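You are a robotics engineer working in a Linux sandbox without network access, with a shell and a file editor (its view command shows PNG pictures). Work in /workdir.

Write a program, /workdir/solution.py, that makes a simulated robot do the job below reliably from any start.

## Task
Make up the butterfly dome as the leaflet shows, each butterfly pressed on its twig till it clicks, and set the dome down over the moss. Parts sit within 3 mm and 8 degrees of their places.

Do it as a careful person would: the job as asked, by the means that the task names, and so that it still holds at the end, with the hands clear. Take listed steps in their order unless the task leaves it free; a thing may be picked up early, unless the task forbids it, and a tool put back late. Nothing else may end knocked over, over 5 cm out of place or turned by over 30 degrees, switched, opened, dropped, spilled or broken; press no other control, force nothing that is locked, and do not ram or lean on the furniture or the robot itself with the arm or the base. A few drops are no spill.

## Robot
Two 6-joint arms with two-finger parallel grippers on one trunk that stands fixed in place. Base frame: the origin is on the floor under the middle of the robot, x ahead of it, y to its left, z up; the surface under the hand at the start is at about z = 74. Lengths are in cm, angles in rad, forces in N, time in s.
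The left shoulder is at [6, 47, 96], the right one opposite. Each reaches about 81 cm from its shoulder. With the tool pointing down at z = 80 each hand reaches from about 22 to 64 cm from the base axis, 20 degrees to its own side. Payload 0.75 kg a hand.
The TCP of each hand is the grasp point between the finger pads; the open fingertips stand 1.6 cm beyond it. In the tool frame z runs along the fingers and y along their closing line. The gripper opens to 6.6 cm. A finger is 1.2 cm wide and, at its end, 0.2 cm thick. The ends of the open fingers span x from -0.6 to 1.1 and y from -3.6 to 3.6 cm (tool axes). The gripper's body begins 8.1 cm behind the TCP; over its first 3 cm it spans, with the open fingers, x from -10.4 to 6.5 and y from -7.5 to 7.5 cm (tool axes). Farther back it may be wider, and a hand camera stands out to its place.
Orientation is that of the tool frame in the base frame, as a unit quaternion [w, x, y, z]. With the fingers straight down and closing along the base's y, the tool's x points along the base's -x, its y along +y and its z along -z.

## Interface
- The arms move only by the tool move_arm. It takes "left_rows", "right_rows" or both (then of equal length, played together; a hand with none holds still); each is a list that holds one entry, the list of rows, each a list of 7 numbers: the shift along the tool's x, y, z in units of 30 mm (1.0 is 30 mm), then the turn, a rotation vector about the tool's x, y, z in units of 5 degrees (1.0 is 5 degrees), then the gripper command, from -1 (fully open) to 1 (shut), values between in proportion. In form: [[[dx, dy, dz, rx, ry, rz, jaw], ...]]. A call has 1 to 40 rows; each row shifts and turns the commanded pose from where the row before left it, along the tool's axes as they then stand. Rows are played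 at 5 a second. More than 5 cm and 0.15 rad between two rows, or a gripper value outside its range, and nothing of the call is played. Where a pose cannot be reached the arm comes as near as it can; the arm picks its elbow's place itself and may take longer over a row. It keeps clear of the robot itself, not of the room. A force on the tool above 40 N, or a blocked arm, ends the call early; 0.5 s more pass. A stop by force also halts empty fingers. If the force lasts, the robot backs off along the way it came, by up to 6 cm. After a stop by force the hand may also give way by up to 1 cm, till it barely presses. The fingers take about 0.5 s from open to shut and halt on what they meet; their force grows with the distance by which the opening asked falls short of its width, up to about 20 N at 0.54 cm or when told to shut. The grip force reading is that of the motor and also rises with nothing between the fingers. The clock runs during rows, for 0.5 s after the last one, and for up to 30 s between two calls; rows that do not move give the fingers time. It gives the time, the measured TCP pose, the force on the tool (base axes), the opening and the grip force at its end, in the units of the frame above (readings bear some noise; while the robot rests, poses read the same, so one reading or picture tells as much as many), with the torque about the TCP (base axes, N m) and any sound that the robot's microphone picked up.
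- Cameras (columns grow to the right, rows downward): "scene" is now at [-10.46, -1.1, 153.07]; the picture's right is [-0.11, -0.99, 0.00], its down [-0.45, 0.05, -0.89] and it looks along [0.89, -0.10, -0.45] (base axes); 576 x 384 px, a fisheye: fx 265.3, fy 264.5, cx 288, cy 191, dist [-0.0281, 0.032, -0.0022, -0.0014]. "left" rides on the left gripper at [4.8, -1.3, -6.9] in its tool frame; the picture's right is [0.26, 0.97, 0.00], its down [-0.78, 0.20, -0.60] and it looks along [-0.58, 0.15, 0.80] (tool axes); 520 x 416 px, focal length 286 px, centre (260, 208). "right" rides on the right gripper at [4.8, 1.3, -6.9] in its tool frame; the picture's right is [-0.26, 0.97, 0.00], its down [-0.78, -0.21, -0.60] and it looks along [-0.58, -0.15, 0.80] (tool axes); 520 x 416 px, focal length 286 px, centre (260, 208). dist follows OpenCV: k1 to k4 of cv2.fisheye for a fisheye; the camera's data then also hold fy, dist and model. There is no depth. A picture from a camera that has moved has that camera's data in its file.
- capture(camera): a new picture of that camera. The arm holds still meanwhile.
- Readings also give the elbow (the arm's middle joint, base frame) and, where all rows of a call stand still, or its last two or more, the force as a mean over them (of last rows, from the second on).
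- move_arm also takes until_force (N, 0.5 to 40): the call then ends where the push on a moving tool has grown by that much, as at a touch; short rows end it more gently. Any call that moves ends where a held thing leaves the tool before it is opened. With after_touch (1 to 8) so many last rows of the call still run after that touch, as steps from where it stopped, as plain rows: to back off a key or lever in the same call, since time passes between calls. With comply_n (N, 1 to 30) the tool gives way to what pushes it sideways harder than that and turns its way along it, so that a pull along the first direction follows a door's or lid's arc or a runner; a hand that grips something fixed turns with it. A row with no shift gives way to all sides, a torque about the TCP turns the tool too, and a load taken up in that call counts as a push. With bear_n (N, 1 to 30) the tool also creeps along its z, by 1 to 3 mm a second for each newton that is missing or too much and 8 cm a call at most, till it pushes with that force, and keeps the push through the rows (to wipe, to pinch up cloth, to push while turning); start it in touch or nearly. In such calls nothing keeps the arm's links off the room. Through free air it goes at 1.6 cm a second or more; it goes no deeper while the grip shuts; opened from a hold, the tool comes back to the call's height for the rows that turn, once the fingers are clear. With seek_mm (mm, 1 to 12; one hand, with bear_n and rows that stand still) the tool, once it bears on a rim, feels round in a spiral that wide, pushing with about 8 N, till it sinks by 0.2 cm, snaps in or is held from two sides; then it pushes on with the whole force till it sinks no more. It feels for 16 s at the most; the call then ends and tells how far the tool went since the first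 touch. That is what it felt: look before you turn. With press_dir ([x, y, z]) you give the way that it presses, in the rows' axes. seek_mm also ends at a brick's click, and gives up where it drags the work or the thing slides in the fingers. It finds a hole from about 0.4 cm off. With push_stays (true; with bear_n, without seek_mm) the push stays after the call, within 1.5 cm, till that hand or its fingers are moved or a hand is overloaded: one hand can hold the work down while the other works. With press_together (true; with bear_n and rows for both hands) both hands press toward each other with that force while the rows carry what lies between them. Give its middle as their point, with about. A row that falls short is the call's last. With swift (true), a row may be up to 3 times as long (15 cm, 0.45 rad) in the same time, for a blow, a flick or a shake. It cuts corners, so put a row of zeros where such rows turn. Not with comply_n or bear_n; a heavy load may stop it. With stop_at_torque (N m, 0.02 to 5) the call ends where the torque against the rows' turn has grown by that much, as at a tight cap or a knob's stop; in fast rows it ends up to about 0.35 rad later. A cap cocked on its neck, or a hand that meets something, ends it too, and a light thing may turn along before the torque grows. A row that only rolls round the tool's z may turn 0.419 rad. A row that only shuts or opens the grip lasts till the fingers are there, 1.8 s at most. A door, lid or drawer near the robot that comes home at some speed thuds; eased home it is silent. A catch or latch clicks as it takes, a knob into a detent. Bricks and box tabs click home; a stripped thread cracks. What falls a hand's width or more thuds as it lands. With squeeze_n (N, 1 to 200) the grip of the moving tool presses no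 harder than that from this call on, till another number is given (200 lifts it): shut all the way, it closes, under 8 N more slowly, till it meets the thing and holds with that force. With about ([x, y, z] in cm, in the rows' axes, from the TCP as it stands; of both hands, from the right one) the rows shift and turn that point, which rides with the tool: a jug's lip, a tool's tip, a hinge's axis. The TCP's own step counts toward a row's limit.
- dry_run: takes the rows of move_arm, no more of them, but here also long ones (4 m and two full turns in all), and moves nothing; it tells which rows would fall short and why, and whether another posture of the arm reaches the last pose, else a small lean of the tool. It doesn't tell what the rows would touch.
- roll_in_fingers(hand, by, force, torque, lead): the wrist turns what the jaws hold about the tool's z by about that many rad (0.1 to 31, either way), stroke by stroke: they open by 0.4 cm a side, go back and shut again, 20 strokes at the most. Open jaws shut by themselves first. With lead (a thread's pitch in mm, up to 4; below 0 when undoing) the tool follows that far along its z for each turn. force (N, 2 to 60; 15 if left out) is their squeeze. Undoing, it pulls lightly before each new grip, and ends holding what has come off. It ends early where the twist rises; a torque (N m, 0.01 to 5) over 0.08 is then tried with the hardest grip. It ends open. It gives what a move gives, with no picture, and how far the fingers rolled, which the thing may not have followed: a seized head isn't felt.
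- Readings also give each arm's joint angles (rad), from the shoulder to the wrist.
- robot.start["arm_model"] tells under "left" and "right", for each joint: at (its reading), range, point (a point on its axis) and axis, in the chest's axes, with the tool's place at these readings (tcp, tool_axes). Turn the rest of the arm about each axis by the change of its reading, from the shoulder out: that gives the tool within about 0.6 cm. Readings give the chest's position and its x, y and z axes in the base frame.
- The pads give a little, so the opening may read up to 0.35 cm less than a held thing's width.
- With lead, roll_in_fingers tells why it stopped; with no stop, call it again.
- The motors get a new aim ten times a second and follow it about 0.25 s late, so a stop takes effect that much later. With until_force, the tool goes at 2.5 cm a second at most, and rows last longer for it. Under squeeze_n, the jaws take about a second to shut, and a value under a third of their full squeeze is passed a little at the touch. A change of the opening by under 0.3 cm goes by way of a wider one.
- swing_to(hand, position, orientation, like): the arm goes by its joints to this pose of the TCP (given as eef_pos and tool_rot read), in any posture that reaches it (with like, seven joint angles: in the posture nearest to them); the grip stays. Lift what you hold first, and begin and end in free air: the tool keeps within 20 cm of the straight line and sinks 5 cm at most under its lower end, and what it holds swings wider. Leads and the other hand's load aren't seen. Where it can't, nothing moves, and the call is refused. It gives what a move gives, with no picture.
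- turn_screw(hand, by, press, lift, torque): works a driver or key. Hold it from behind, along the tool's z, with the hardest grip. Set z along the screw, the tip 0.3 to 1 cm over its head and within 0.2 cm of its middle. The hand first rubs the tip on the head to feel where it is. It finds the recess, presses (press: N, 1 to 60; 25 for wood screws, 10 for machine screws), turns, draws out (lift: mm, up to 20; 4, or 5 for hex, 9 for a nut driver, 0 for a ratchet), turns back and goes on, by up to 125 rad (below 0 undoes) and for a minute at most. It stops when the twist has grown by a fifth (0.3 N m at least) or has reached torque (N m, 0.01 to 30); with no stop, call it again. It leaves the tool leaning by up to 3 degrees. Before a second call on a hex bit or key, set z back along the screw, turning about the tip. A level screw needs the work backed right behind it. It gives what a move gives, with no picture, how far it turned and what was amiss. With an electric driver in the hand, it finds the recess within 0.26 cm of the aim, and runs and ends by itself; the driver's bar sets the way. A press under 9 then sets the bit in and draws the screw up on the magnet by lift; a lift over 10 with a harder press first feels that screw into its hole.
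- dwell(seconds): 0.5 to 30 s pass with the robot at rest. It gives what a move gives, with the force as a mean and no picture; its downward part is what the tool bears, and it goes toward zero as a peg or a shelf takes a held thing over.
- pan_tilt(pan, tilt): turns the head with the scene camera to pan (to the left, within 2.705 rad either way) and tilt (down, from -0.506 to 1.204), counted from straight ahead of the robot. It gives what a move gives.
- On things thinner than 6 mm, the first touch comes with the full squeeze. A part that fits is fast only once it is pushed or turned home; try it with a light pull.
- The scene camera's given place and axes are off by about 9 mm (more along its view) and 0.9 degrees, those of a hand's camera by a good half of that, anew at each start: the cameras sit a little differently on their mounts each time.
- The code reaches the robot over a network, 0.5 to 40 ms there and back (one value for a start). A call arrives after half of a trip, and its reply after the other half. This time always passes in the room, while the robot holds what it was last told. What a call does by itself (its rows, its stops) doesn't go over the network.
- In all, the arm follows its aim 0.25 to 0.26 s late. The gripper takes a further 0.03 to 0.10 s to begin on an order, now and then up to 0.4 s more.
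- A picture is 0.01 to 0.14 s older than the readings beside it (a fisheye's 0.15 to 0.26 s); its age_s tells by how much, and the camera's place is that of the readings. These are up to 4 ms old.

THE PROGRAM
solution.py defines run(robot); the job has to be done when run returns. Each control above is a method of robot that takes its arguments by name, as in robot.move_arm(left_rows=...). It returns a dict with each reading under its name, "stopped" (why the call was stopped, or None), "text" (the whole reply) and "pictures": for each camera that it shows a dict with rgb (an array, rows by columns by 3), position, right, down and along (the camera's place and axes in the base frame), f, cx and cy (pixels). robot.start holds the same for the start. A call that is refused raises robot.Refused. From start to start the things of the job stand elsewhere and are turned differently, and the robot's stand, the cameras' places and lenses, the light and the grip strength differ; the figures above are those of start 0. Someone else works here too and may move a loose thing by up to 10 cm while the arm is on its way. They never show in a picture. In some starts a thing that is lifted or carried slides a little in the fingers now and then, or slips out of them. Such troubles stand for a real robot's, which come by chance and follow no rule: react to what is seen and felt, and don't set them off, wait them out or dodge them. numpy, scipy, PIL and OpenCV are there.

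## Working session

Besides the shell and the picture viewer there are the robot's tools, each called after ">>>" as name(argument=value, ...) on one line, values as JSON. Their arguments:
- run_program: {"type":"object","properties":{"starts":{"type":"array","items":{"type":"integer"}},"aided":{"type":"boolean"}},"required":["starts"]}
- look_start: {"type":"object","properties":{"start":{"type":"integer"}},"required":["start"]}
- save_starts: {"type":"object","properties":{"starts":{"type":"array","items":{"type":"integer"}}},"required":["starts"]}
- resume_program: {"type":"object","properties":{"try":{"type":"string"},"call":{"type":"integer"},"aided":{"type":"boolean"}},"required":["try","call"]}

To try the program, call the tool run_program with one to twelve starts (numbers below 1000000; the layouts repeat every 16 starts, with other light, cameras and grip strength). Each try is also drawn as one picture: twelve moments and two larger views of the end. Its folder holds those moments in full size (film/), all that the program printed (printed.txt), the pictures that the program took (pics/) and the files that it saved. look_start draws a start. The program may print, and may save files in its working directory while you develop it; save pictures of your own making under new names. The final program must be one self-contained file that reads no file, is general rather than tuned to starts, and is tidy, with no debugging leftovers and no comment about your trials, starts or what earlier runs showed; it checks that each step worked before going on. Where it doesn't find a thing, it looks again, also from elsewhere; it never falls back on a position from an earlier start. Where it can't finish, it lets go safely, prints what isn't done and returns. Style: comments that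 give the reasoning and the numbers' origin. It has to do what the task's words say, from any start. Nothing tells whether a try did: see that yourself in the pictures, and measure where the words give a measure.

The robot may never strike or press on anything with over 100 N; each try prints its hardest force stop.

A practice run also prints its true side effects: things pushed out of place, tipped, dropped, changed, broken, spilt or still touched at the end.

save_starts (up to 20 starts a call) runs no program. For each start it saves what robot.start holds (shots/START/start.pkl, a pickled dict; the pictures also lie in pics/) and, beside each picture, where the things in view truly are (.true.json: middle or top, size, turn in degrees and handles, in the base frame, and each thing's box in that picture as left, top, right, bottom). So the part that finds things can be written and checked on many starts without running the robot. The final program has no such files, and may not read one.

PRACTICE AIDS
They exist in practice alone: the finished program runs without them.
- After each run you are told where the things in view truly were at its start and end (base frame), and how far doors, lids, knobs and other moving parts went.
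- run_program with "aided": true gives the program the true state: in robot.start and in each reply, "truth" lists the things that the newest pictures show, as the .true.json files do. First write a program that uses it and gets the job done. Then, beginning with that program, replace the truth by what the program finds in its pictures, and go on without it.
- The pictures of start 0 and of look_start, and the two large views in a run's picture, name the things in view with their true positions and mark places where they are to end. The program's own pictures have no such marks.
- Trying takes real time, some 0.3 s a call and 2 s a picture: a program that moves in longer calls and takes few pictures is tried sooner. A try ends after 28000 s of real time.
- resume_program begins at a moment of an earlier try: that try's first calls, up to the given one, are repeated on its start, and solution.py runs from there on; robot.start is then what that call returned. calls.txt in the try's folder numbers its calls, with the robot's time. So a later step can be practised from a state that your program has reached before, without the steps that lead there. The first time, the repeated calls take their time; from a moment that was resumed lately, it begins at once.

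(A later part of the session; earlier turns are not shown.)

```bash
cd /workdir; cat src/c_vision.py
```

```text
# ---------------------------------------------------------------- pictures

# Pictures are balanced so that the board has this colour; the hues below hold after that.
BOARD_RGB = np.array([0.62, 0.68, 0.74])
# Per colour: the middle and half width of its hue (degrees), its saturation and its brightness.
COLOURS = {
    "red": (1, 11, (0.42, 2), (0.08, 9)),
    "orange": (22, 8, (0.52, 2), (0.26, 9)),
    "yellow": (51, 9, (0.48, 2), (0.2, 9)),
    "blue": (220, 16, (0.40, 2), (0.1, 9)),
    "pink": (331, 19, (0.20, 2), (0.2, 9)),
    "purple": (268, 26, (0.27, 2), (0.08, 9)),
    "moss": (88, 22, (0.33, 2), (0.05, 9)),
    "brass": (39, 11, (0.50, 2), (0.12, 9)),
    "bark": (27, 17, (0.30, 2), (0.04, 0.46)),
    "cream": (35, 180, (-1, 0.24), (0.24, 9)),
    "black": (0, 999, (-1, 0.36), (-1, 0.30)),
}


class View:
    """A picture with its camera's pose (x right, y down, z along)."""

    def __init__(self, picture, pose, blockers=()):
        self.rgb = np.asarray(picture["rgb"], np.float32)
        self.pose = pose
        self.blockers = list(blockers)  # (pose, solids) of the fingers that were in front of it
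        self.focal = np.array([picture["f"], picture.get("fy", picture["f"])])
        self.centre = np.array([picture["cx"], picture["cy"]]) - 0.5
        self.dist = picture.get("dist")
        self.size = np.array(self.rgb.shape[1::-1])
        self.balance(255 * BOARD_RGB)

    def balance(self, board_rgb):
        self.image = cv2.GaussianBlur(self.rgb * (BOARD_RGB / board_rgb).astype(np.float32), (0, 0), 0.7)
        self.masks = {}

    def mask(self, colour):
        """How well each pixel has this colour, from 0 to 1."""
        if colour == "hole":
            return 1 - self.mask("moss")
        if colour not in self.masks:
            middle, half, saturations, values = COLOURS[colour]
            hue, saturation, value = cv2.split(cv2.cvtColor(self.image, cv2.COLOR_RGB2HSV))
            saturation *= value / (value + 0.01)  # in the dark, grain alone looks like colour
            margins = [(half - np.abs(wrap(hue - middle, 360))) / 4,
                       (saturation - saturations[0]) / 0.1, (saturations[1] - saturation) / 0.1,
                       (value - values[0]) / 0.04, (values[1] - value) / 0.1]
            if colour == "cream":  # pale like the board, but not bluish
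                margins.append((self.image[..., 0] / (self.image[..., 2] + 1e-3) - 0.93) / 0.06)
            self.masks[colour] = np.clip(np.minimum.reduce(margins) + 0.5, 0, 1).astype(np.float32)
        return self.masks[colour]

    def project(self, points):
        local = apply(inverse(self.pose), points)
        flat = local[..., :2] / np.maximum(local[..., 2:], 0.5)
        if self.dist is not None:
            radius = np.maximum(length(flat), 1e-9)[..., None]
            flat = flat / radius * self._fisheye(np.arctan(radius))
        return flat * self.focal + self.centre

    def _fisheye(self, angle):
        return angle * np.polyval([*self.dist[::-1], 1], angle ** 2)

    def ray(self, pixels):
        flat = (np.asarray(pixels, float) - self.centre) / self.focal
        if self.dist is not None:
            radius, angles = np.maximum(length(flat), 1e-9)[..., None], np.linspace(0, 1.45, 300)
            flat = flat / radius * np.tan(np.interp(radius, self._fisheye(angles), angles))
        return unit(np.concatenate([flat, np.ones_like(flat[..., :1])], -1)) @ self.pose[:3, :3].T

    def at_height(self, pixels, z):
        ray = self.ray(pixels)
        return self.pose[:3, 3] + ray * (z - self.pose[2, 3]) / np.minimum(ray[..., 2:], -1e-3)

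    def frames(self, pixels, margin=3):
        return np.all((pixels >= margin) & (pixels <= self.size - 1 - margin), axis=-1)

    def sees(self, points, blockers=()):
        """Which of the points are in the picture, and behind neither the fingers nor the blockers."""
        seen = self.frames(self.project(points))
        for pose, solids in self.blockers + list(blockers):
            back = inverse(pose)
            eye, local = apply(back, self.pose[:3, 3]), apply(back, points)
            for solid in solids:
                seen &= ~solid.hides(eye, local)
        return seen

    def blobs(self, colour, join=3):
        """(middle, area) of each patch of a colour; gaps of `join` pixels are bridged."""
        mask = (self.mask(colour) > 0.5).astype(np.uint8)
        mask = cv2.morphologyEx(mask, cv2.MORPH_CLOSE, np.ones((join, join), np.uint8))
        _, _, stats, middles = cv2.connectedComponentsWithStats(mask)
        return list(zip(middles[1:], stats[1:, cv2.CC_STAT_AREA]))


def sample(image, pixels):
    pixels = np.asarray(pixels, np.float32)
    if pixels.ndim == 2:
        return sample(image, pixels[None])[0] if len(pixels) else np.zeros((0,) + image.shape[2:])
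    return cv2.remap(image, pixels[..., 0], pixels[..., 1], cv2.INTER_LINEAR, borderMode=cv2.BORDER_REPLICATE)


def outline(view, solids, pose, blockers=()):
    """The visible outline of a thing: points in its own frame, outward normals in the picture, colours."""
    rims = []
    for solid in solids:
        pixels = view.project(apply(pose, solid.corners))
        ring = cv2.convexHull(pixels.astype(np.float32), returnPoints=False)[:, 0]
        ring = np.append(ring, ring[0])
        sides = np.diff(pixels[ring], axis=0)
        normals = unit(sides[:, ::-1] * [1, -1])
        run = np.append(0, np.cumsum(length(sides)))
        steps = np.arange(1, run[-1], max(2, run[-1] / 250))
        side = np.searchsorted(run, steps) - 1
        share = ((steps - run[side]) / np.diff(run)[side])[:, None]
        points = solid.corners[ring[side]] * (1 - share) + solid.corners[ring[side + 1]] * share
        rims.append((points, normals[side], normals, np.sum(normals * pixels[ring[:-1]], axis=1)))
    points, normals = (np.concatenate([rim[k] for rim in rims]) for k in (0, 1))
    owner = np.repeat(np.arange(len(solids)), [len(rim[0]) for rim in rims])
    colours = np.array([solid.colour for solid in solids])[owner]
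    pixels, keep = view.project(apply(pose, points)), view.sees(apply(pose, points), blockers)
    eye = apply(inverse(pose), view.pose[:3, 3])
    for index, (solid, (_, _, sides, offsets)) in enumerate(zip(solids, rims)):
        # Over another solid of the thing there is an edge only in front of it and in another colour.
        over = (owner != index) & (np.max(pixels @ sides.T - offsets, axis=1) < 1)
        keep[over] &= (colours[over] != solid.colour) & ~solid.hides(eye, points[over])
    return points[keep], normals[keep], colours[keep]


def find_edges(view, pixels, normals, colours, reach):
    """Along each normal, where its colour ends: the offset in pixels and how clear the edge is (0 to 1)."""
    offsets = np.arange(-reach - 4, reach + 4.1, 0.5)
    lines = pixels[:, None] + offsets[:, None] * normals[:, None]
    inside = np.zeros(lines.shape[:2])
    for colour in set(colours):
        inside[colours == colour] = sample(view.mask(colour), lines[colours == colour])
    # The colour tells which edge it is (1 to 3 pixels to either side); the gradient, where exactly.
    mean = cv2.blur(inside, (5, 1))
    drop = np.clip(mean[:, 3:-11] - mean[:, 11:-3], 0, 1)
    profile = sample(view.image, lines)
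    slope = length(profile[:, 8:-6] - profile[:, 6:-8])
    offsets = offsets[7:-7]
    merit = drop * np.sqrt(slope) / (1 + (offsets / (reach + 1)) ** 2)
    peak = (slope[:, 1:-1] >= slope[:, :-2]) & (slope[:, 1:-1] >= slope[:, 2:])
    best = np.argmax(merit[:, 1:-1] * peak, axis=1) + 1
    row = np.arange(len(best))
    before, top, after = slope[row, best - 1], slope[row, best], slope[row, best + 1]
    fraction = np.clip((after - before) / np.maximum(2 * (2 * top - before - after), 1e-9), -0.5, 0.5)
    clear = np.clip(drop[row, best] / 0.35 - 0.6, 0, 1) * peak[row, best - 1]
    return offsets[best] + 0.5 * fraction, clear


class Fit:
    """The pose at which a thing's outline lies on the edges in some views.

    `spread` is how far the guess may be off: turns about, then shifts along, the axes of `frame`
    (by default the base's axes at the thing's origin). `reaches` are the search widths in pixels,
    one for each round. `shares` tells for each view how much of the outline found its edge.
    """

    def __init__(self, views, solids, guess, spread, blockers=(), frame=None, reaches=(12, 8, 5, 3, 2, 2)):
        frame = make_pose(guess[:3, 3]) if frame is None else frame
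        prior = np.diag(1 / np.square(spread))
        state, self.pose = np.zeros(6), guess
        for reach in reaches:
            pivot = apply(frame, state[3:])
            found = [self._edges(view, solids, blockers, reach, pivot, frame[:3, :3]) for view in views]
            slopes, gaps, clear = (np.concatenate(column) for column in zip(*found))
            step, noise = np.zeros(6), 0.5 + 0.4 * reach  # neighbouring edges err alike, so trust them little
            for width in (2 * reach, reach, 0.5 * reach, 0.3 * reach):
                weight = clear / (1 + ((gaps - slopes @ step) / (width + 0.4)) ** 2) ** 2 / noise ** 2
                self.information = slopes.T @ (slopes * weight[:, None])
                step = np.linalg.solve(self.information + prior, slopes.T @ (weight * gaps) - prior @ state)
            state += step
            self.pose = frame @ make_pose(state[3:], rot(state[:3])) @ inverse(frame) @ guess
        self.hits = np.array([np.sum((c > 0.3) & (np.abs(g - s @ step) < 1.3)) for s, g, c in found])
        self.counts = np.array([len(gaps) for _, gaps, _ in found])
        self.shares = self.hits / np.maximum(self.counts, 12)
        self.share = self.hits.sum() / max(self.counts.sum(), 12)

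    def _edges(self, view, solids, blockers, reach, pivot, axes):
        """Per outline point: how it moves along its normal with the pose, its gap to the edge, its weight."""
        points, normals, colours = outline(view, solids, self.pose, blockers)
        if not len(points):
            return np.zeros((0, 6)), np.zeros(0), np.zeros(0)
        points = apply(self.pose, points)
        pixels = view.project(points)
        slope = np.stack([np.sum((view.project(points + 1e-3 * axis) - pixels) * normals, axis=1) / 1e-3
                          for axis in np.eye(3)], axis=1)
        slopes = np.hstack([np.cross(points - pivot, slope) @ axes, slope @ axes])
        return (slopes, *find_edges(view, pixels, normals, colours, reach))
```

```bash
cd /workdir; cat dev/lib0.py dev/lib1.py; cat dev/e7.py
```

```text
import numpy as np, cv2, pickle, json
from scipy.spatial.transform import Rotation as Rot
np.set_printoptions(precision=2, suppress=True, linewidth=200)
DOWN = np.diag([-1., 1., -1.])
def quat(q): return Rot.from_quat([q[1], q[2], q[3], q[0]]).as_matrix()
def rv(v): return Rot.from_rotvec(v).as_matrix()
def ori(yaw=0, pitch=0, roll=0):
    # pitch>0: fingers point forward
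    return rv([0,0,np.radians(yaw)]) @ rv([0,-np.radians(pitch),0]) @ DOWN @ rv([0,0,np.radians(roll)])
class Arm:
    def __init__(s, robot, side):
        s.robot=robot; s.side=side; s.take(robot.start); s.cp=s.p.copy(); s.cR=s.R.copy(); s.jaw=-1
    def take(s, r):
        s.r=r; s.p=np.array(r[s.side+'_eef_pos']); s.R=quat(r[s.side+'_tool_rot']); s.q=np.array(r[s.side+'_joint angles']); s.f=np.array(r[s.side+'_force']); s.w=r[s.side+'_grip_width']
    def rows(s,p,R,step=2.5,turn=0.12,jaw=None):
        d=np.array(p)-s.cp; w=Rot.from_matrix(s.cR.T@R).as_rotvec()
        n=max(1,int(np.ceil(max(np.linalg.norm(d)/step,np.linalg.norm(w)/turn))))
        out=[]; Rk=s.cR
        for k in range(n):
            out.append(list(Rk.T@d/n/3)+list(np.degrees(w/n)/5)+[s.jaw]); Rk=Rk@rv(w/n)
        return [[float(x) for x in r] for r in out]
    def go(s,p,R=None,step=2.5,turn=0.12,hold=0,**kw):
        R=s.cR if R is None else R
        rows=s.rows(p,R,step,turn)+[[0,0,0,0,0,0,s.jaw]]*hold
        for i in range(0,len(rows),40):
            r=s.robot.move_arm(**{s.side+'_rows':[rows[i:i+40]]},**kw); s.take(r)
            if r['stopped']: print('STOPPED',r['stopped']); break
        s.cp=np.array(p,float); s.cR=R
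        print(s.side,'go',s.cp,'err',s.p-s.cp,'rot',np.degrees(Rot.from_matrix(s.R@s.cR.T).as_rotvec()),'f',s.f,'q',s.q,'t',r['time'],'pics',list(r['pictures']))
        return r
LOG=[]
def snap(robot,cam,tag=''):
    r=robot.capture(camera=cam); r=dict(r); r['tag']=tag; r['cam']=cam; LOG.append(r); return r
def dump(): pickle.dump(LOG,open('log.pkl','wb'))
def wrist_dist(side,p,R):
    sh=np.array([6,47 if side=='left' else -47,96.])
    return np.linalg.norm(np.array(p)-20*R[:,2]-sh)
_go=Arm.go
def go(s,p,R=None,**kw):
    R=s.cR if R is None else R
    d=wrist_dist(s.side,p,R)
    if d>60.2: print('UNREACH',p,d); return None
    return _go(s,p,R,**kw)
Arm.go=go
UP=np.hypot(30,6); A0=np.arctan2(6,30)
def Rz(a): return rv([0,0,a])
def Ry(a): return rv([0,a,0])
def fk(side,q):
    # q: 6 angles in a side-free convention (azimuth ccw, shoulder, elbow, roll, pitch, roll)
    sh=np.array([6,47 if side=='left' else -47,96.])
    R1=Rz(q[0]); el=sh+R1@Ry(q[1]+A0)@[0,0,UP]; R3=R1@Ry(q[1]+q[2]); w=el+R3@[0,0,30.]
    R=R3@Rz(q[3])@Ry(q[4])@Rz(q[5])
    return w+R@[0,0,20.],R
def q6(side,q7):
    s=-1 if side=='left' else 1
    return np.array([s*q7[0],q7[1],q7[3],s*q7[4],q7[5],s*q7[6]])
def ik(side,p,R,near):
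    sh=np.array([6,47 if side=='left' else -47,96.]); w=p-20*R[:,2]-sh
    d=np.linalg.norm(w); a=np.arctan2(w[1],w[0]); th=np.arctan2(np.hypot(w[0],w[1]),w[2])
    e=np.arccos(np.clip((d*d-UP*UP-900)/(60*UP),-1,1)); s=th-np.arctan2(30*np.sin(e),UP+30*np.cos(e))-A0; e+=A0
    M=(Rz(a)@Ry(s+e)).T@R; best=None
    for sg in(1,-1):
        q=np.array([a,s,e,np.arctan2(sg*M[1,2],sg*M[0,2]),sg*np.arccos(np.clip(M[2,2],-1,1)),np.arctan2(sg*M[2,1],-sg*M[2,0])])
        if best is None or abs(q-near).sum()<abs(best-near).sum(): best=q
    return best
def jac(side,q):
    p,R=fk(side,q); Jm=np.zeros((6,6))
    for j in range(6):
        d=np.zeros(6); d[j]=1e-5; p1,R1=fk(side,q+d); Jm[:3,j]=(p1-p)/1e-5/100; Jm[3:,j]=Rot.from_matrix(R1@R.T).as_rotvec()/1e-5
    return Jm
# exploration library with calibration
from scipy.optimize import least_squares
HOLES=np.array([[5.2,0,0],[0,0,0],[-4.5,0,0],[2.7,3.1,0],[2.7,-3.1,0],[-1.9,3.4,0],[-1.9,-3.4,0]])
def rings(rgb):
    f=cv2.GaussianBlur(rgb.astype(np.float32),(0,0),0.7)
    r,g,b=f[...,0],f[...,1],f[...,2]
    m=((g-r)/(g+r+8)>0.06)&((g-b)/(g+b+8)>0.25)
    cs,h=cv2.findContours(m.astype(np.uint8),cv2.RETR_CCOMP,cv2.CHAIN_APPROX_NONE)
    out=[]
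    for c,hh in zip(cs,h[0]):
        if hh[3]<0 or len(c)<20 or cv2.contourArea(cs[hh[3]])<1500: continue
        e=cv2.fitEllipse(c); a=cv2.contourArea(c)
        if a>0.9*np.pi*e[1][0]*e[1][1]/4 and a>40: out.append(e[0])
    return np.array(out)
def T4(p,R): T=np.eye(4); T[:3,:3]=R; T[:3,3]=p; return T
def camT(p): return T4(p['position'],Rot.from_matrix(np.array([p['right'],p['down'],p['along']]).T).as_matrix())
def proj(T,X): x=(X-T[:3,3])@T[:3,:3]; return x[...,:2]/x[...,2:]*285.9+[259.5,207.5]
def rays(T,uv): uv=np.atleast_2d(uv); return np.c_[(uv-[259.5,207.5])/285.9,np.ones(len(uv))]@T[:3,:3].T
def onplane(T,uv,z): d=rays(T,uv); return T[:3,3]+d*((z-T[2,3])/d[:,2:])
inv=np.linalg.inv
def _rows(s,p,R,step=2.5,turn=0.12):
    p0,R0=s.cp.copy(),s.cR.copy(); d=np.array(p)-p0; w=Rot.from_matrix(R0.T@R).as_rotvec()
    n=max(1,int(np.ceil(max(np.linalg.norm(d)/step,np.linalg.norm(w)/turn)))); out=[]
    for k in range(1,n+1):
        t=np.round(s.cR.T@(p0+d*k/n-s.cp),2); a=np.round(Rot.from_matrix(s.cR.T@R0@rv(w*k/n)).as_rotvec(),3)
        s.cp=s.cp+s.cR@t; s.cR=s.cR@rv(a); out.append([float(x) for x in (*t/3,*np.degrees(a)/5,s.jaw)])
    return out
class CArm(Arm):
    def __init__(s,robot,side):
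        super().__init__(robot,side); s.M0=inv(T4(s.p,s.R))@camT(robot.start['pictures'][side]); s.x=np.zeros(15); s.obs=[]
    def go(s,p,R=None,step=2.5,turn=0.12,hold=0,**kw):
        R=s.cR if R is None else R
        if wrist_dist(s.side,p,R)>60.2: print('UNREACH',p); return
        rows=_rows(s,p,R,step,turn)+[[0,0,0,0,0,0,s.jaw]]*hold
        for i in range(0,len(rows),40):
            r=s.robot.move_arm(**{s.side+'_rows':[rows[i:i+40]]},**kw); s.take(r)
            if r['stopped']: print('STOPPED',r['stopped']); break
        if 'sound' in r['text'] or 'heard' in r['text']: print([l for l in r['text'].split('\n') if 'sound' in l or 'heard' in l])
        return r
    def corr(s,q,x=None):
        x=s.x if x is None else x
        return T4(x[12:],np.eye(3))@T4(*fk(s.side,q+x[:6]))@inv(T4(*fk(s.side,q)))
    def mount(s,x=None):
        x=s.x if x is None else x
        return T4(s.M0[:3,3]+x[9:12],s.M0[:3,:3]@rv(x[6:9]))
    def cam(s,q,C,x=None): return s.corr(q,x)@C@inv(s.M0)@s.mount(x)
    def true(s): return s.corr(q6(s.side,s.q))@T4(s.p,s.R)
    def snap(s,tag=''):
        r=snap(s.robot,s.side,tag); p=r['pictures'][s.side]; r['q']=q6(s.side,s.q); r['C']=camT(p); r['T']=s.cam(r['q'],r['C']); r['rgb']=p['rgb']; r['w']=s.w; r['tool']=r['T']@inv(s.mount()); r['read']=s.r; return r
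    def calib(s,B):
        r=s.snap('cal'); uv=rings(r['rgb']); X=onplane(r['T'],uv,B[2]); best=None
        for i in range(len(X)):
            for j in range(7):
                D=np.linalg.norm((X-X[i]+HOLES[j])[:,None]-HOLES[None],axis=2); sc=np.minimum(D.min(1),1.5).sum()
                if best is None or sc<best[0]: best=(sc,D)
        D=best[1]; ok=D.min(1)<1.2
        if ok.sum()<6: print('few rings'); return
        s.obs.append((r['q'],r['C'],HOLES[D.argmin(1)[ok]]+B,uv[ok]))
        sd=np.r_[.01,.01,.01,.04,.04,.04,[.006]*3,[.3]*3,[.3]*3]
        f=least_squares(lambda x:np.r_[np.concatenate([(proj(s.cam(q,C,x),X)-uv).ravel() for q,C,X,uv in s.obs])/.4,x/sd],s.x); s.x=f.x
        print(s.side,np.degrees(s.x[:9]),s.x[9:],'rms',f.fun[:-15].std()*.4)
    def toread(s,p,R):
        T=T4(p,R); Q=T
        for _ in range(3): Q=inv(s.corr(ik(s.side,Q[:3,3],Q[:3,:3],q6(s.side,s.q))))@T
        return Q[:3,3],Q[:3,:3]
    def tgo(s,p,R,servo=0,**kw):
        P,Q=s.toread(np.array(p,float),R); r=s.go(P,Q,**kw)
        for _ in range(servo):
            if np.linalg.norm(P-s.p)<.12: break
            r=s.go(s.cp+.6*(P-s.p),Q)
        return r
    def az(s,p): return np.degrees(np.arctan2(p[1]-(47 if s.side=='left' else -47),p[0]-6))
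    def calibrate(s,B):
        sg=1 if s.side=='left' else -1
        for dy,pit,dist in ((0,20,27),(35,15,21),(-25,25,20),(10,5,19),(5,30,22)):
            for pit in range(pit,50,3):
                Rm=ori(s.az(B)+sg*dy,pit); p=B-Rm@np.array([-0.2,0.1*sg,0.97])*dist-Rm@s.M0[:3,3]
                if wrist_dist(s.side,p,Rm)<58.5: break
            s.tgo(p,Rm,hold=2); s.calib(B)
    def grip(s,w,**kw):
        s.jaw=float(np.clip(1-2*w/6.6,-1,1)); return s.go(s.cp,hold=5,**kw)
def thing(r,name): return [t for t in r['truth'] if t['name']==name]
def extra(r): return [l for l in r['text'].split('\n') if not l.startswith(('left_','right_','chest','head ','time','left joints','right joints'))]
def run(robot):
    L=CArm(robot,'left'); R=CArm(robot,'right')
    B=np.array(thing(robot.start,'mossy base')[0]['centre']); B[2]=77.5
    R.go([25,-35,108],ori(0)); L.calibrate(B); L.go([30,20,100],ori(-30))
    def dry(A,poses):
        cp,cR=A.cp.copy(),A.cR.copy(); rows=[]
        for p,Rm in poses: rows+=_rows(A,p,Rm,100,3)
        A.cp,A.cR=cp,cR; return robot.dry_run(**{A.side+'_rows':[rows]})['text']
    print(dry(L,[([x,19,79],ori(-47,30)) for x in range(40,28,-1)])[:700])
    for z in (76,80,84):
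        for yaw,pit in ((0,0),(-90,0),(-90,40)):
            print(z,yaw,pit,dry(L,[([x,10,z],ori(yaw,pit)) for x in np.arange(35,15.1,-.5)])[:130].split('\n')[0])
    R.calibrate(B); R.go([22,-25,100],ori(40,10))
    def both(tag):
        a=L.snap(tag); b=R.snap(tag); a['other']=b['tool']; b['other']=a['tool']
    def watch(A,P,yaw,pit,dist):
        Rm=ori(yaw,pit); M=A.mount(); A.tgo(P-Rm@(M[:3,3]+dist*M[:3,:3]@[0,-.25,.97]),Rm,hold=2)
    P=np.array([36,-3,91.])
    p=B+[-4.4,-15,0]; p[2]=77.4; Rm=ori(0,20); p=p-Rm@[0,0,.8]
    R.grip(6); R.tgo(p+[-2,0,16],Rm); R.tgo(p+[0,0,3],Rm,hold=1); R.snap('above'); R.tgo(p,Rm,step=.7,servo=3); R.snap('at')
    R.grip(0,squeeze_n=12); print(R.w,R.r['right_grasp_force']); R.snap('shut')
    print(extra(R.tgo(p+[0,0,5],Rm,step=.5))); R.snap('lifted'); R.tgo(p+[-2,0,13],Rm)
    R.tgo(P,ori(60,20),servo=2); watch(L,P,-60,60,13); both('held')
    R.tgo(P,ori(90,50),servo=2); both('held')
    R.tgo(P,ori(90,90),servo=2); both('held'); print(R.w)
    L.go([25,30,105],ori(-30))
    R.tgo(P,ori(60,20)); R.tgo([30,-8,79],ori(80,20),step=1.5); print(extra(R.grip(6.6))); R.tgo([32,-8,86],ori(80,20)); r=R.snap('dropped'); print(thing(r,'blue butterfly'))
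    p=B+[-4.4,-23.5,0]
    for yaw,pit in ((0,-30),(45,-20),(90,-30),(90,10),(90,45),(45,20)):
        watch(R,p,yaw,pit,13.5); R.snap('pink')
    R.tgo([33,-25,100],ori(30,20))
    K=np.array([46.8,-21.5,90.8])
    watch(R,K-[0,0,7],30,25,25); R.snap('dome'); watch(R,K,30,50,14); R.snap('dome')
    Rm=ori(35,35); p=K-Rm@[0,0,.6]; R.tgo(p+[0,0,4],Rm); R.snap('dome'); R.tgo(p,Rm,step=.7,servo=3); R.snap('dome at'); R.grip(0,squeeze_n=200); print(R.w); R.snap('dome shut')
    print(extra(R.tgo(p+[0,0,14],Rm,step=1))); R.snap('dome up'); p[:2]=B[:2]-(Rm@[0,0,.6])[:2]; R.tgo(p+[0,0,14],Rm,servo=2); watch(L,B+[0,0,6],-50,25,27); both('dome over'); print(thing(LOG[-1],'clear dome'))
    R.tgo(p+[0,0,4],Rm,servo=2,step=1); both('dome low'); print(thing(LOG[-1],'clear dome'))
    R.tgo(p+[0,0,0.5],Rm,step=.3); both('dome down'); print(thing(LOG[-1],'clear dome')); R.grip(5); R.tgo(p+[0,0,8],Rm); both('end');  print(thing(LOG[-1],'clear dome'))
    dump()
```

```bash
cd /workdir; cat dev/shapefit.py dev/mont.py tmp/f3.py tmp/truth.py
```

```text
import sys; sys.path.insert(0,'dev')
from mont import *
for f in ('a_head','b0_solid','c_vision'): exec(open(f'src/{f}.py').read())
np.set_printoptions(precision=3, suppress=True, linewidth=200)
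def draw(view,solids,pose,blockers=(),z=4,pad=14,box=None,size=380):
    pts,n,c=outline(view,solids,pose,blockers); uv=view.project(apply(pose,pts)); g,cl=find_edges(view,uv,n,c,2)
    allp=view.project(apply(pose,np.concatenate([s.corners for s in solids]))) if box is None else np.array(box)
    mid=(allp.min(0)+allp.max(0))/2; z=size/(np.ptp(allp,axis=0).max()+2*pad)
    A=np.array([[-z,0,size/2+z*mid[0]],[0,-z,size/2+z*mid[1]]])
    im=cv2.warpAffine((255*(view.rgb/255)**.75).astype(np.uint8),A,(size,size),flags=cv2.INTER_CUBIC)
    for p,gg,k in zip(uv,g,cl):
        q=A@[*p,1]; cv2.circle(im,(int(round(q[0])),int(round(q[1]))),1,(0,255,255) if k>.3 and abs(gg)<1.3 else (255,0,255),-1)
    return im
def sdist(view,solid,pose,P):
    uv=view.project(apply(pose,solid.corners)); ring=cv2.convexHull(uv.astype(np.float32),returnPoints=False)[:,0]; ring=np.append(ring,ring[0])
    n=unit(np.diff(uv[ring],axis=0)[:,::-1]*[1,-1]); return (P@n.T-(n*uv[ring[:-1]]).sum(1)).max(1)
def shapefit(make,p0,sd,groups,rounds=(5,4,3,2,2),extra=None):
    # groups: dict(views, pose, spread, blockers)
    p=np.array(p0,float); p0=p.copy(); k=len(p)
    for g in groups: g['x']=np.zeros(6); g['p0']=g['pose']
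    def ps(g,x): return make_pose(g['p0'][:3,3]+x[3:],rot(x[:3])@g['p0'][:3,:3])
    for reach in rounds:
        S=make(p); E=[]
        for gi,g in enumerate(groups):
            for v in g['views']:
                pts,n,c=outline(v,S,g['pose'],g.get('blockers',())); uv=v.project(apply(g['pose'],pts))
                if not len(uv): continue
                gap,cl=find_edges(v,uv,n,c,reach); own=np.argmin([np.abs(sdist(v,s,g['pose'],uv))+9*(c!=s.colour) for s in S],axis=0)
                for si in range(len(S)):
                    m=(own==si)&(cl>.5)
                    if m.any(): E.append((gi,v,si,(uv+gap[:,None]*n)[m]))
        cache={}
        def res(y):
            key=y[:k].tobytes()
            if key not in cache: cache[key]=make(y[:k])
            S=cache[key]; P=[ps(g,y[k+6*i:k+6*i+6]) for i,g in enumerate(groups)]
            r=np.concatenate([sdist(v,S[si],P[gi],Q) for gi,v,si,Q in E]); r=np.sign(r)*np.sqrt(np.log1p((r/.7)**2))*.7
            return np.r_[r,(y[:k]-p0)/sd,np.concatenate([y[k+6*i:k+6*i+6]/g['spread'] for i,g in enumerate(groups)]),extra(S) if extra else []]
        f=least_squares(res,np.r_[p,np.concatenate([g['x'] for g in groups])],diff_step=None,max_nfev=8); p=f.x[:k]
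        for i,g in enumerate(groups): g['x']=f.x[k+6*i:k+6*i+6]; g['pose']=ps(g,g['x'])
    print('params',np.round(p,3).tolist(),'rms',f.fun.std())
    return p
W={'left':np.array([150,157,162.]),'right':np.array([132,135,135.])*1.1}
def mkview(l):
    v=View(l['pictures'][l['cam']],l['T']); v.balance(W[l['cam']]); return v
L8=pickle.load(open('runs/008_start8/log.pkl','rb')); L9=pickle.load(open('runs/009_start8/log.pkl','rb'))
FINGER=[(1.6,-0.13,0.87,0.0,0.16),(-3.0,-1.62,1.88,0.39,2.03),(-4.4,-2.1,3.1,0.5,2.6),(-7.5,-2.6,3.1,0.7,3.2)]
def fingers(w): return [Solid('black',[(x,s*(w/2+y),z) for z,x0,x1,y0,y1 in FINGER[k:k+2] for x in (x0,x1) for y in (y0,y1)]) for k in range(3) for s in (1,-1)]
def mk(l):
    v=mkview(l); v.blockers=[(l['tool'],fingers(l['w']))]
    if 'other' in l: v.blockers.append((l['other'],fingers(l.get('ow',6.6))))
    return v
B=np.array([39.5,-1.5,77.5])
HOLES=np.array([[5.2,0],[0,0],[-4.5,0],[2.7,3.1],[2.7,-3.1],[-1.9,3.4],[-1.9,-3.4]])
import sys,cv2,numpy as np,pickle
def mont(ims,out,cols=3,scale=1.0,rot=False):
    ims=[cv2.rotate(i,cv2.ROTATE_180) if rot else i for i in ims]
    h=max(i.shape[0] for i in ims); w=max(i.shape[1] for i in ims)
    ims=[cv2.copyMakeBorder(i,0,h-i.shape[0],0,w-i.shape[1],cv2.BORDER_CONSTANT) for i in ims]
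    while len(ims)%cols: ims.append(np.zeros_like(ims[0]))
    m=np.vstack([np.hstack(ims[i:i+cols]) for i in range(0,len(ims),cols)])
    if scale!=1: m=cv2.resize(m,None,fx=scale,fy=scale,interpolation=cv2.INTER_CUBIC if scale>1 else cv2.INTER_AREA)
    cv2.imwrite(out,m[...,::-1])
exec(open('dev/shapefit.py').read())
HOLES-=[.2,0]
def base(p): return [lathe('moss',[(p[0],-.02),(p[0],p[1])],96,(p[2],0))]+[lathe('hole',[(p[3],p[4]),(p[3],p[4]+.01)],24,h) for h in HOLES]
p=[6.55,-.75,0,.6,.02]; G=[]; out=[]
for l in L8[:10]:
    v=mk(l); f=Fit([v],base(p),make_pose(B),[.05]*3+[2]*3,reaches=(25,20,12,8,5,3))
    if f.share>.5: G.append(dict(views=[v],pose=f.pose,spread=np.array([.05]*3+[1]*3)))
pb=p=shapefit(base,p,np.array([1,1,1,1,.1]),G); out+=[draw(g['views'][0],base(p),g['pose']) for g in G[1:2]]
N=7
def fly(p,c):
    S=[lathe('black',[(p[0],0),(p[0],p[1])]),Solid('black',[(x,r*np.cos(a),p[2]+r*np.sin(a)) for x,r in ((-1.05,.1),(.3,.23),(1.0,.13)) for a in np.arange(8)*np.pi/4])]
    t=np.arange(24)*np.pi/12
    for k in (0,1):
        cx,cy,a,b,an,egg,dz=p[6+N*k:6+N*k+N]; u=a*np.cos(t); w=b*np.sin(t)*(1+egg*np.cos(t)); x=cx+u*np.cos(an)-w*np.sin(an); y=cy+u*np.sin(an)+w*np.cos(an)
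        for s in (1,-1): S.append(Solid(c,[(xx,s*(yy-h*np.sin(p[4])),p[3]+dz+yy*np.tan(p[4])+h*np.cos(p[4])) for xx,yy in zip(x,y) for h in (-p[5]/2,p[5]/2)]))
    return S
p=[.65,.9,1.25,.95,.33,.35, .65,1.1,1.1,.65,.9,.1,0, -.65,.85,.85,.6,2.3,.1,0]; G=[]
for Lg,i,c in [(L9,i,'blue') for i in (10,11,13,16,18,20)]+[(L9,i,'pink') for i in (10,13,21,22,23,24,25,26)]+[(L9,i,'orange') for i in (24,25)]+[(L8,i,'blue') for i in (27,28,38)]:
    l=Lg[i]; t=[t for t in l['truth'] if t['name'].startswith(c+' b')]
    if not t: continue
    t=t[0]; l['ow']=3.62; V=[mk(l)]; R=about(2,(t['yaw']+90)*DEG)
    if i in(13,16,18) and c=='blue':
        if i==13: R=about(1,-t['tilt']*DEG); P=make_pose(t['centre']-R@[.1,0,.9],R)
        else: P=l['other']@held
    else: P=make_pose(t['centre']-R@[.1,0,.9],R)
    f=Fit(V,fly(p,c),P,[.03]*3+[.5]*3,reaches=(20,12,8,5,3,3))
    if i==13 and c=='blue': held=inverse(l['tool'])@f.pose
    if f.share>.25: G.append(dict(views=V,pose=f.pose,spread=np.array([.02]*3+[.3]*3),c=c)); V[0].masks['wing']=V[0].mask(c)
def size(S):
    C=np.concatenate([s.corners for s in S]); return (np.ptp(C,axis=0)-[2.9,4.1,1.8])*30
sd=np.array([.2,.1,.2,.3,.3,.2]+[.3,.3,.3,.3,.5,.2,.03]*2)
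p=shapefit(lambda p:fly(p,'wing'),p,sd,G,extra=size,rounds=(6,5,4,3,2,2)); print(len(G),size(fly(p,'a'))/30)
out+=[draw(g['views'][0],fly(p,'wing'),g['pose']) for g in G[2:5]+G[-8:-3]]
def dome(p): return [lathe('rim',[(p[0],0),(p[0],p[1])],96),lathe('brass',[(p[2],p[3]),(p[2],p[3]+.2)]),lathe('brass',[(p[4],p[3]),(p[4],p[5])]),lathe('brass',[(p[6]-.15,p[5]),(p[6],p[5]+.15),(p[6],16.5-p[7]),(p[6]-p[7],16.5)])]
COLOURS['rim']=(42,22,(.2,2),(.05,.52))
p=[7.1,.35,1.7,14,.7,15,1.1,.2]; G=[]
for Lg,i in [(L8,i) for i in (0,2,3,4,19,20,30,31)]+[(L9,i) for i in (24,25,27,28)]:
    l=Lg[i]; V=[mk(l)]; t=[t for t in l['truth'] if t['name']=='clear dome'][0]
    f=Fit(V,dome(p),make_pose(np.array(t['centre'])-[0,0,8.25]),[.02]*3+[.5]*3,reaches=(16,12,8,5,3)); print(round(f.share,2),end=' ')
    if f.share>.2: G.append(dict(views=V,pose=f.pose,spread=np.array([.02]*3+[.5]*3)))
p=shapefit(dome,p,np.array([.005,.2,.3,.5,.3,.5,.3,.1]),G); out+=[draw(g['views'][0],dome(p),g['pose']) for g in G[0:1]]
out+=[draw(g['views'][0],dome(p),g['pose'],box=g['views'][0].project(apply(g['pose'],np.concatenate([s.corners for s in dome(p)[1:]])))) for g in (G[0],G[-3])]
mont(out,'tmp/a.png',4)
import json,pickle,sys
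def truth(i):
    T={}
    for c in ['scene','left','right']:
        for t in json.load(open(f'shots/{i}/pics/000_{c}.true.json'))['things']:
            T[(t['name'],tuple(t.get('centre',[])))]=t
    return list(T.values())
if __name__=='__main__':
  for i in range(16):
    d=pickle.load(open(f'shots/{i}/start.pkl','rb'))
    s=f'{i}: '
    T=truth(i)
    for t in T:
        n=t['name']
        if n in('toadstool','crystal point','clear dome','mossy base'):
            s+=f"{t['name'].split()[0][:5]}{t['centre']}y{t['yaw']:.0f}{'T%d'%t['tilt'] if t['tilt'] else ''} "
        elif 'twig' in n or n.endswith('butterfly') or 'project board' in n:
            if t['yaw']!=-90 or t['tilt']: s+=str(t)
        else: s+='\n   '+str(t)+'\n   '
    print(s)
```

View /workdir/start0/pics/000_scene.png

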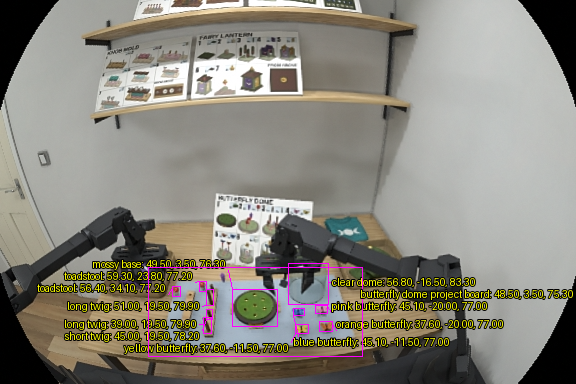

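```bash
cd /workdir; python3 tmp/truth.py | cut -c1-330 | head -70; cat shots/0/pics/000_scene.true.json | head -c 2500; ls runs/009_start8 runs/009_start8/film
```

```text
0: toads[56.4, 34.1, 77.2]y52 toads[59.3, 23.8, 77.2]y60 cryst[63.6, 15.9, 77.8]y-105 clear[56.8, -16.5, 83.3]y-90 mossy[49.5, 3.5, 76.3]y-90 
1: toads[52.3, 18.8, 77.2]y102 toads[68.3, 18.2, 77.2]y164 cryst[57.3, 28.8, 77.8]y151 clear[61.8, -21.5, 83.3]y-90 mossy[54.5, -1.5, 76.3]y-90 
2: toads[66.1, 15.3, 76.1]y-103 toads[30.5, 22.3, 76.1]y33 cryst[37.2, 8.1, 77.8]y-48 clear[58.1, -22.4, 83.3]y-116 mossy[49.5, -1.5, 76.3]y-90 
3: toads[30.5, -13.4, 75.1]y113T77 toads[39.8, 27.6, 76.1]y-59 cryst[37.1, 2.3, 77.8]y-92 clear[56.8, -26.5, 83.3]y-90 mossy[49.5, -6.5, 76.3]y-90 
4: toads[33.6, 2.7, 77.2]y100 toads[39.6, 35.6, 77.2]y-45 cryst[50.7, 35.8, 77.8]y-52 clear[56.8, -16.5, 83.3]y-90 mossy[49.5, 3.5, 76.3]y-90 
5: toads[43.4, 23.2, 77.2]y-21 toads[51.8, 36.0, 77.2]y-9 clear[56.8, -16.5, 83.3]y-90 mossy[49.5, 3.5, 76.3]y-90 
6: toads[30.0, 16.2, 77.2]y-171 toads[55.7, 11.0, 77.2]y102 cryst[55.3, 26.1, 77.8]y179 clear[51.8, -16.5, 83.3]y-90 mossy[44.5, 3.5, 76.3]y-90 
7: toads[28.1, 14.1, 77.2]y-157 toads[60.3, 11.0, 76.1]y-72 cryst[25.6, 11.6, 74.8]y37T87 clear[51.8, -21.5, 83.3]y-90 mossy[44.5, -1.5, 76.3]y-90 
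8: toads[54.1, 18.5, 77.2]y-19 toads[31.2, 19.3, 77.2]y-179 clear[46.8, -21.5, 83.3]y-90 mossy[39.5, -1.5, 76.3]y-90 
   {'name': 'butterfly dome leaflet', 'centre': [70.1, 8.7, 87.3], 'size': [42.0, 19.3, 26.5], 'yaw': -86.0, 'tilt': 0, 'foot_top_z': [74.0, 100.5], 'box': [306, 233, 511, 416]}
   
9: toads[30.5, 32.5, 77.2]y-141 toads[26.8, 24.0, 76.1]y44 cryst[51.7, 33.0, 77.8]y-55 clear[51.8, -16.5, 83.3]y-90 mossy[44.5, 3.5, 76.3]y-90 
   {'name': 'purple t-shirt', 'centre': [62.5, 54.4, 77.5], 'corners': [[51.9, 51.5, 75.0], [64.5, 43.0, 75.7], [71.5, 54.0, 77.0], [58.4, 65.0, 74.6]], 'top_z': 84.0, 'own_corners': [[66.8, 54.4, 74.5], [62.5, 56.0, 74.5], [57.6, 62.4, 74.5], [63.6, 43.8, 74.7]], 'lies_open': 0.2, 'neck': [57.5, 51.9, 74.5]}
   
   {'name': 'shirt basket', 'centre': [62.0, 54.0, 76.5], 'size': [29.0, 25.0, 5.0], 'yaw': -90.0, 'tilt': 0, 'foot_top_z': [74.0, 79.0]}
   
10: toads[65.3, 21.1, 76.1]y63 toads[30.3, 1.9, 76.1]y49 cryst[55.3, 10.8, 77.8]y-51 clear[56.8, -21.5, 83.3]y-90 mossy[49.5, -1.5, 76.3]y-90 
11: toads[61.3, 4.8, 77.2]y159 toads[60.2, -4.3, 77.2]y73 cryst[29.5, -11.3, 76.7]y49 clear[56.8, -31.5, 83.3]y-90 mossy[49.5, -11.5, 76.3]y-90 
12: toads[36.5, 22.3, 77.2]y-17 toads[63.8, -0.3, 77.2]y-42 cryst[45.9, 9.0, 77.8]y-71 clear[59.4, -26.4, 83.3]y95 mossy[49.5, -1.5, 76.3]y-90 
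13: toads[44.2, 33.8, 75.3]y175T94 toads[57.5, -7.8, 77.2]y-95 cryst[55.4, 16.5, 77.8]y-146 clear[54.4, -25.9, 83.3]y-94 mossy[44.5, -1.5, 76.3]y-90 
   {'name': 'butterfly dome leaflet', 'centre': [74.2, 6.3, 87.3], 'size': [42.0, 19.3, 26.5], 'yaw': -88.0, 'tilt': 0, 'foot_top_z': [74.0, 100.5], 'box': [261, 233, 485, 416]}
   
14: toads[45.4, 26.7, 77.2]y16 toads[33.1, 4.0, 77.2]y-129 cryst[56.2, 30.8, 77.8]y161 clear[56.8, -21.5, 83.3]y-90 mossy[49.5, -1.5, 76.3]y-90 
15: toads[44.6, 17.1, 77.2]y12 toads[44.6, -3.8, 77.2]y-128 cryst[61.9, 19.3, 77.8]y178 clear[66.8, -21.5, 83.3]y-90 mossy[59.5, -1.5, 76.3]y-90 
{"time_s": 0.0, "things": [{"name": "toadstool", "centre": [56.4, 34.1, 77.2], "size": [2.5, 2.5, 4.2], "yaw": 52.0, "tilt": 0, "foot_top_z": [75.1, 79.3], "box": [172, 286, 180, 296]}, {"name": "toadstool", "centre": [59.3, 23.8, 77.2], "size": [2.5, 2.5, 4.2], "yaw": 60.0, "tilt": 0, "foot_top_z": [75.1, 79.3], "box": [199, 281, 206, 291]}, {"name": "crystal point", "centre": [63.6, 15.9, 77.8], "size": [1.6, 1.9, 5.4], "yaw": -105.0, "tilt": 0, "foot_top_z": [75.1, 80.5]}, {"name": "long twig", "centre": [39.0, 19.5, 79.9], "size": [1.3, 1.3, 9.4], "yaw": -90.0, "tilt": 0, "foot_top_z": [75.2, 84.6], "box": [203, 317, 211, 333]}, {"name": "long twig", "centre": [51.0, 19.5, 79.9], "size": [1.3, 1.3, 9.4], "yaw": -90.0, "tilt": 0, "foot_top_z": [75.2, 84.6], "box": [206, 289, 213, 305]}, {"name": "short twig", "centre": [57.0, 19.5, 78.2], "size": [1.3, 1.3, 6.0], "yaw": -90.0, "tilt": 0, "foot_top_z": [75.2, 81.2]}, {"name": "short twig", "centre": [45.0, 19.5, 78.2], "size": [1.3, 1.3, 6.0], "yaw": -90.0, "tilt": 0, "foot_top_z": [75.2, 81.2], "box": [206, 309, 212, 319]}, {"name": "clear dome", "centre": [56.8, -16.5, 83.3], "size": [14.2, 14.2, 16.5], "yaw":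 -90.0, "tilt": 0, "foot_top_z": [75.1, 91.6], "box": [288, 263, 328, 304]}, {"name": "blue butterfly", "centre": [45.1, -11.5, 77.0], "size": [4.1, 2.9, 1.8], "yaw": -90.0, "tilt": 0, "foot_top_z": [76.1, 77.9], "box": [293, 308, 304, 315]}, {"name": "orange butterfly", "centre": [37.6, -20.0, 77.0], "size": [4.1, 2.9, 1.8], "yaw": -90.0, "tilt": 0, "foot_top_z": [76.1, 77.9], "box": [319, 321, 332, 331]}, {"name": "yellow butterfly", "centre": [37.6, -11.5, 77.0], "size": [4.1, 2.9, 1.8], "yaw": -90.0, "tilt": 0, "foot_top_z": [76.1, 77.9], "box": [295, 324, 308, 333]}, {"name": "pink butterfly", "centre": [45.1, -20.0, 77.0], "size": [4.1, 2.9, 1.8], "yaw": -90.0, "tilt": 0, "foot_top_z": [76.1, 77.9], "box": [315, 305, 327, 313]}, {"name": "mossy base", "centre": [49.5, 3.5, 76.3], "size": [15.7, 15.7, 2.4], "yaw": -90.0, "tilt": 0, "foot_top_z": [75.1, 77.5], "box": [232, 289, 277, 326]}, {"name": "butterfly dome project board", "centre": [48.5, 3.5, 75.3], "size": [66.0, 32.0, 2.7], "yaw": -90.0, "tilt": 0, "foot_top_z": [74.0, 76.7], "box": [148, 267, 362, 356]}]}runs/009_start8:
calls.txt
film
film.png
log.pkl
pics
printed.txt
solution.py

runs/009_start8/film:
00_0s.png
01_13s.png
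02_20s.png
03_33s.png
04_46s.png
05_57s.png
06_63s.png
07_76s.png
08_89s.png
09_102s.png
10_108s.png
11_118s.png
```

View /workdir/runs/009_start8/film.png

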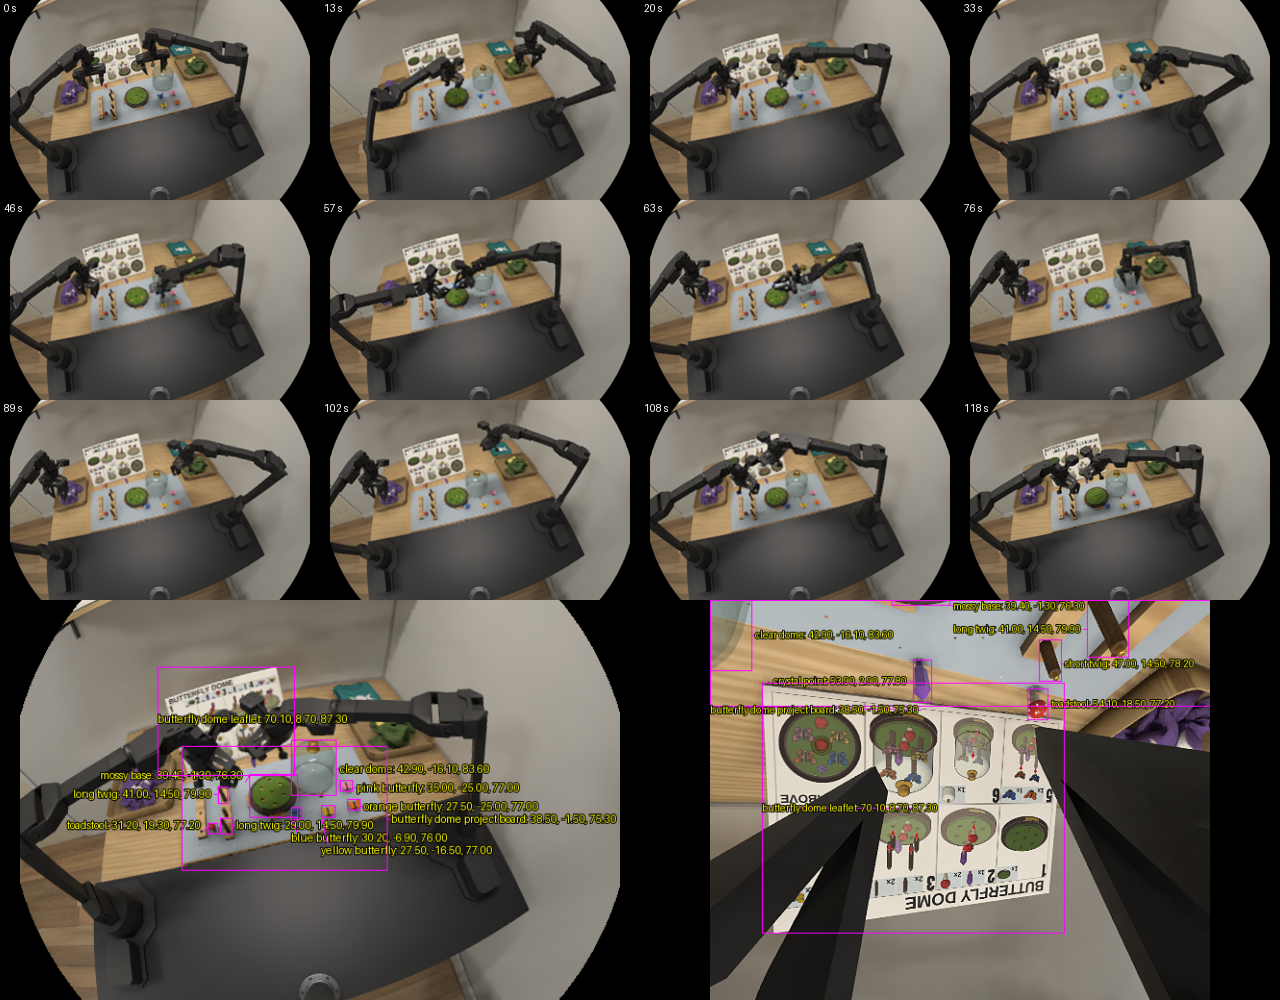

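```bash
cd /workdir; python3 tmp/f3.py; cat runs/009_start8/printed.txt | cut -c1-250 | tail -30
```

```text
params [6.555, -0.79, 0.011, 0.617, -0.062] rms 0.271229314543071
params [0.722, 0.979, 1.479, 1.065, 0.239, 0.36, 0.587, 1.157, 1.027, 0.667, 0.87, -0.006, 0.012, -0.694, 0.832, 0.754, 0.623, 2.424, 0.27, -0.011] rms 0.4797570919485947
19 [-0.044  0.087 -0.049]
0.04 0.35 0.33 0.34 0.11 0.29 0.0 0.16 0.5 0.45 0.19 0.51 params [7.1, 0.599, 1.999, 14.055, 0.692, 15.182, 1.408, 0.034] rms 0.38571461213306035
left [-0.06  0.26  0.1   3.15  1.68 -0.45  0.37  0.19  0.1 ] [ 0.47  0.11 -0.02  0.17 -0.16 -0.04] rms 0.10661419971619118
left [-0.18  0.23 -0.1   3.05  2.3  -0.53  0.38  0.08 -0.01] [ 0.54  0.22  0.04  0.41 -0.33 -0.02] rms 0.12175605109182726
left [-0.26  0.09  0.16  3.11  2.22 -0.63  0.35  0.07 -0.02] [ 0.54  0.28 -0.09  0.47 -0.43 -0.11] rms 0.11486286498370475
left [-0.26  0.22  0.03  2.96  2.65 -0.53 -0.08 -0.02 -0.1 ] [ 0.71  0.28 -0.22  0.68 -0.59 -0.17] rms 0.12328305285897984
left hand would fall short: row 10, 11, 12 (row 10: joint 4, 6 at its end (1 is at the shoulder); short by 0.7 cm and 0.0 rad; another posture of the arm reaches the last pose)
76 0 0 left hand would fall short: row 32, 33, 34, 35, 36, 37, 38, 39, 40 (row 32: the arm would meet the robot's body; short by 0.8 cm a
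76 -90 0 left hand would fall short: row 25, 26, 27, 28, 29, 30, 31, 32, 33, 34, 35, 36, 37, 38, 39, 40 (row 25: the arm would meet the rob
76 -90 40 left hand would fall short: row 22, 23, 24, 25, 26, 27, 28, 29, 30, 31, 32, 33, 34, 35, 36, 37, 38, 39, 40 (row 22: the arm would 
80 0 0 left hand would fall short: row 34, 35, 36, 37, 38, 39, 40 (row 34: the arm would meet the robot's body; short by 0.8 cm and 0.0 r
80 -90 0 left hand would fall short: row 26, 27, 28, 29, 30, 31, 32, 33, 34, 35, 36, 37, 38, 39, 40 (row 26: the arm would meet the robot's
80 -90 40 left hand would fall short: row 25, 26, 27, 28, 29, 30, 31, 32, 33, 34, 35, 36, 37, 38, 39, 40 (row 25: the arm would meet the rob
84 0 0 left hand would fall short: row 35, 36, 37, 38, 39, 40 (row 35: the arm would meet the robot's body; short by 0.5 cm and 0.0 rad; 
84 -90 0 left hand would fall short: row 30, 31, 32, 33, 34, 35, 36, 37, 38, 39, 40 (row 30: the arm would meet the robot's body; short by 
84 -90 40 left hand would fall short: row 29, 30, 31, 32, 33, 34, 35, 36, 37, 38, 39, 40 (row 29: the arm would meet the robot's body; short
right [-0.47  0.68  0.13  0.65  0.07 -0.83  0.1   0.06  0.04] [-0.18 -0.2   0.22  0.3   0.08 -0.15] rms 0.14957560696047537
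right [-0.66  0.41  0.12  0.89  1.21 -1.14 -0.21  0.25  0.16] [-0.68 -0.17  0.38  0.26 -0.   -0.16] rms 0.10683137004313908
right [-0.51  0.   -0.03  1.01  1.88 -1.08 -0.22  0.05  0.01] [-0.6  -0.16  0.6   0.48  0.12 -0.29] rms 0.13330697644626022
few rings
right [-0.41  0.   -0.19  0.95  1.95 -0.95 -0.15  0.16  0.1 ] [-0.56 -0.19  0.76  0.51  0.   -0.23] rms 0.14467941214897062
3.67 9.9
[]
3.62
[]
[{'name': 'blue butterfly', 'centre': [30.2, -6.9, 76.0], 'size': [4.1, 2.9, 1.8], 'yaw': -11.0, 'tilt': 0, 'foot_top_z': [75.1, 76.9]}]
0.01
[]
[{'name': 'clear dome', 'centre': [42.9, -16.1, 83.6], 'size': [14.2, 14.2, 16.5], 'yaw': -53.0, 'tilt': 2, 'foot_top_z': [75.1, 92.2]}]
[{'name': 'clear dome', 'centre': [42.9, -16.1, 83.6], 'size': [14.2, 14.2, 16.5], 'yaw': -53.0, 'tilt': 2, 'foot_top_z': [75.1, 92.2]}]
[{'name': 'clear dome', 'centre': [42.9, -16.1, 83.6], 'size': [14.2, 14.2, 16.5], 'yaw': -53.0, 'tilt': 2, 'foot_top_z': [75.1, 92.2]}]
[{'name': 'clear dome', 'centre': [42.9, -16.1, 83.6], 'size': [14.2, 14.2, 16.5], 'yaw': -53.0, 'tilt': 2, 'foot_top_z': [75.1, 92.2]}]
```

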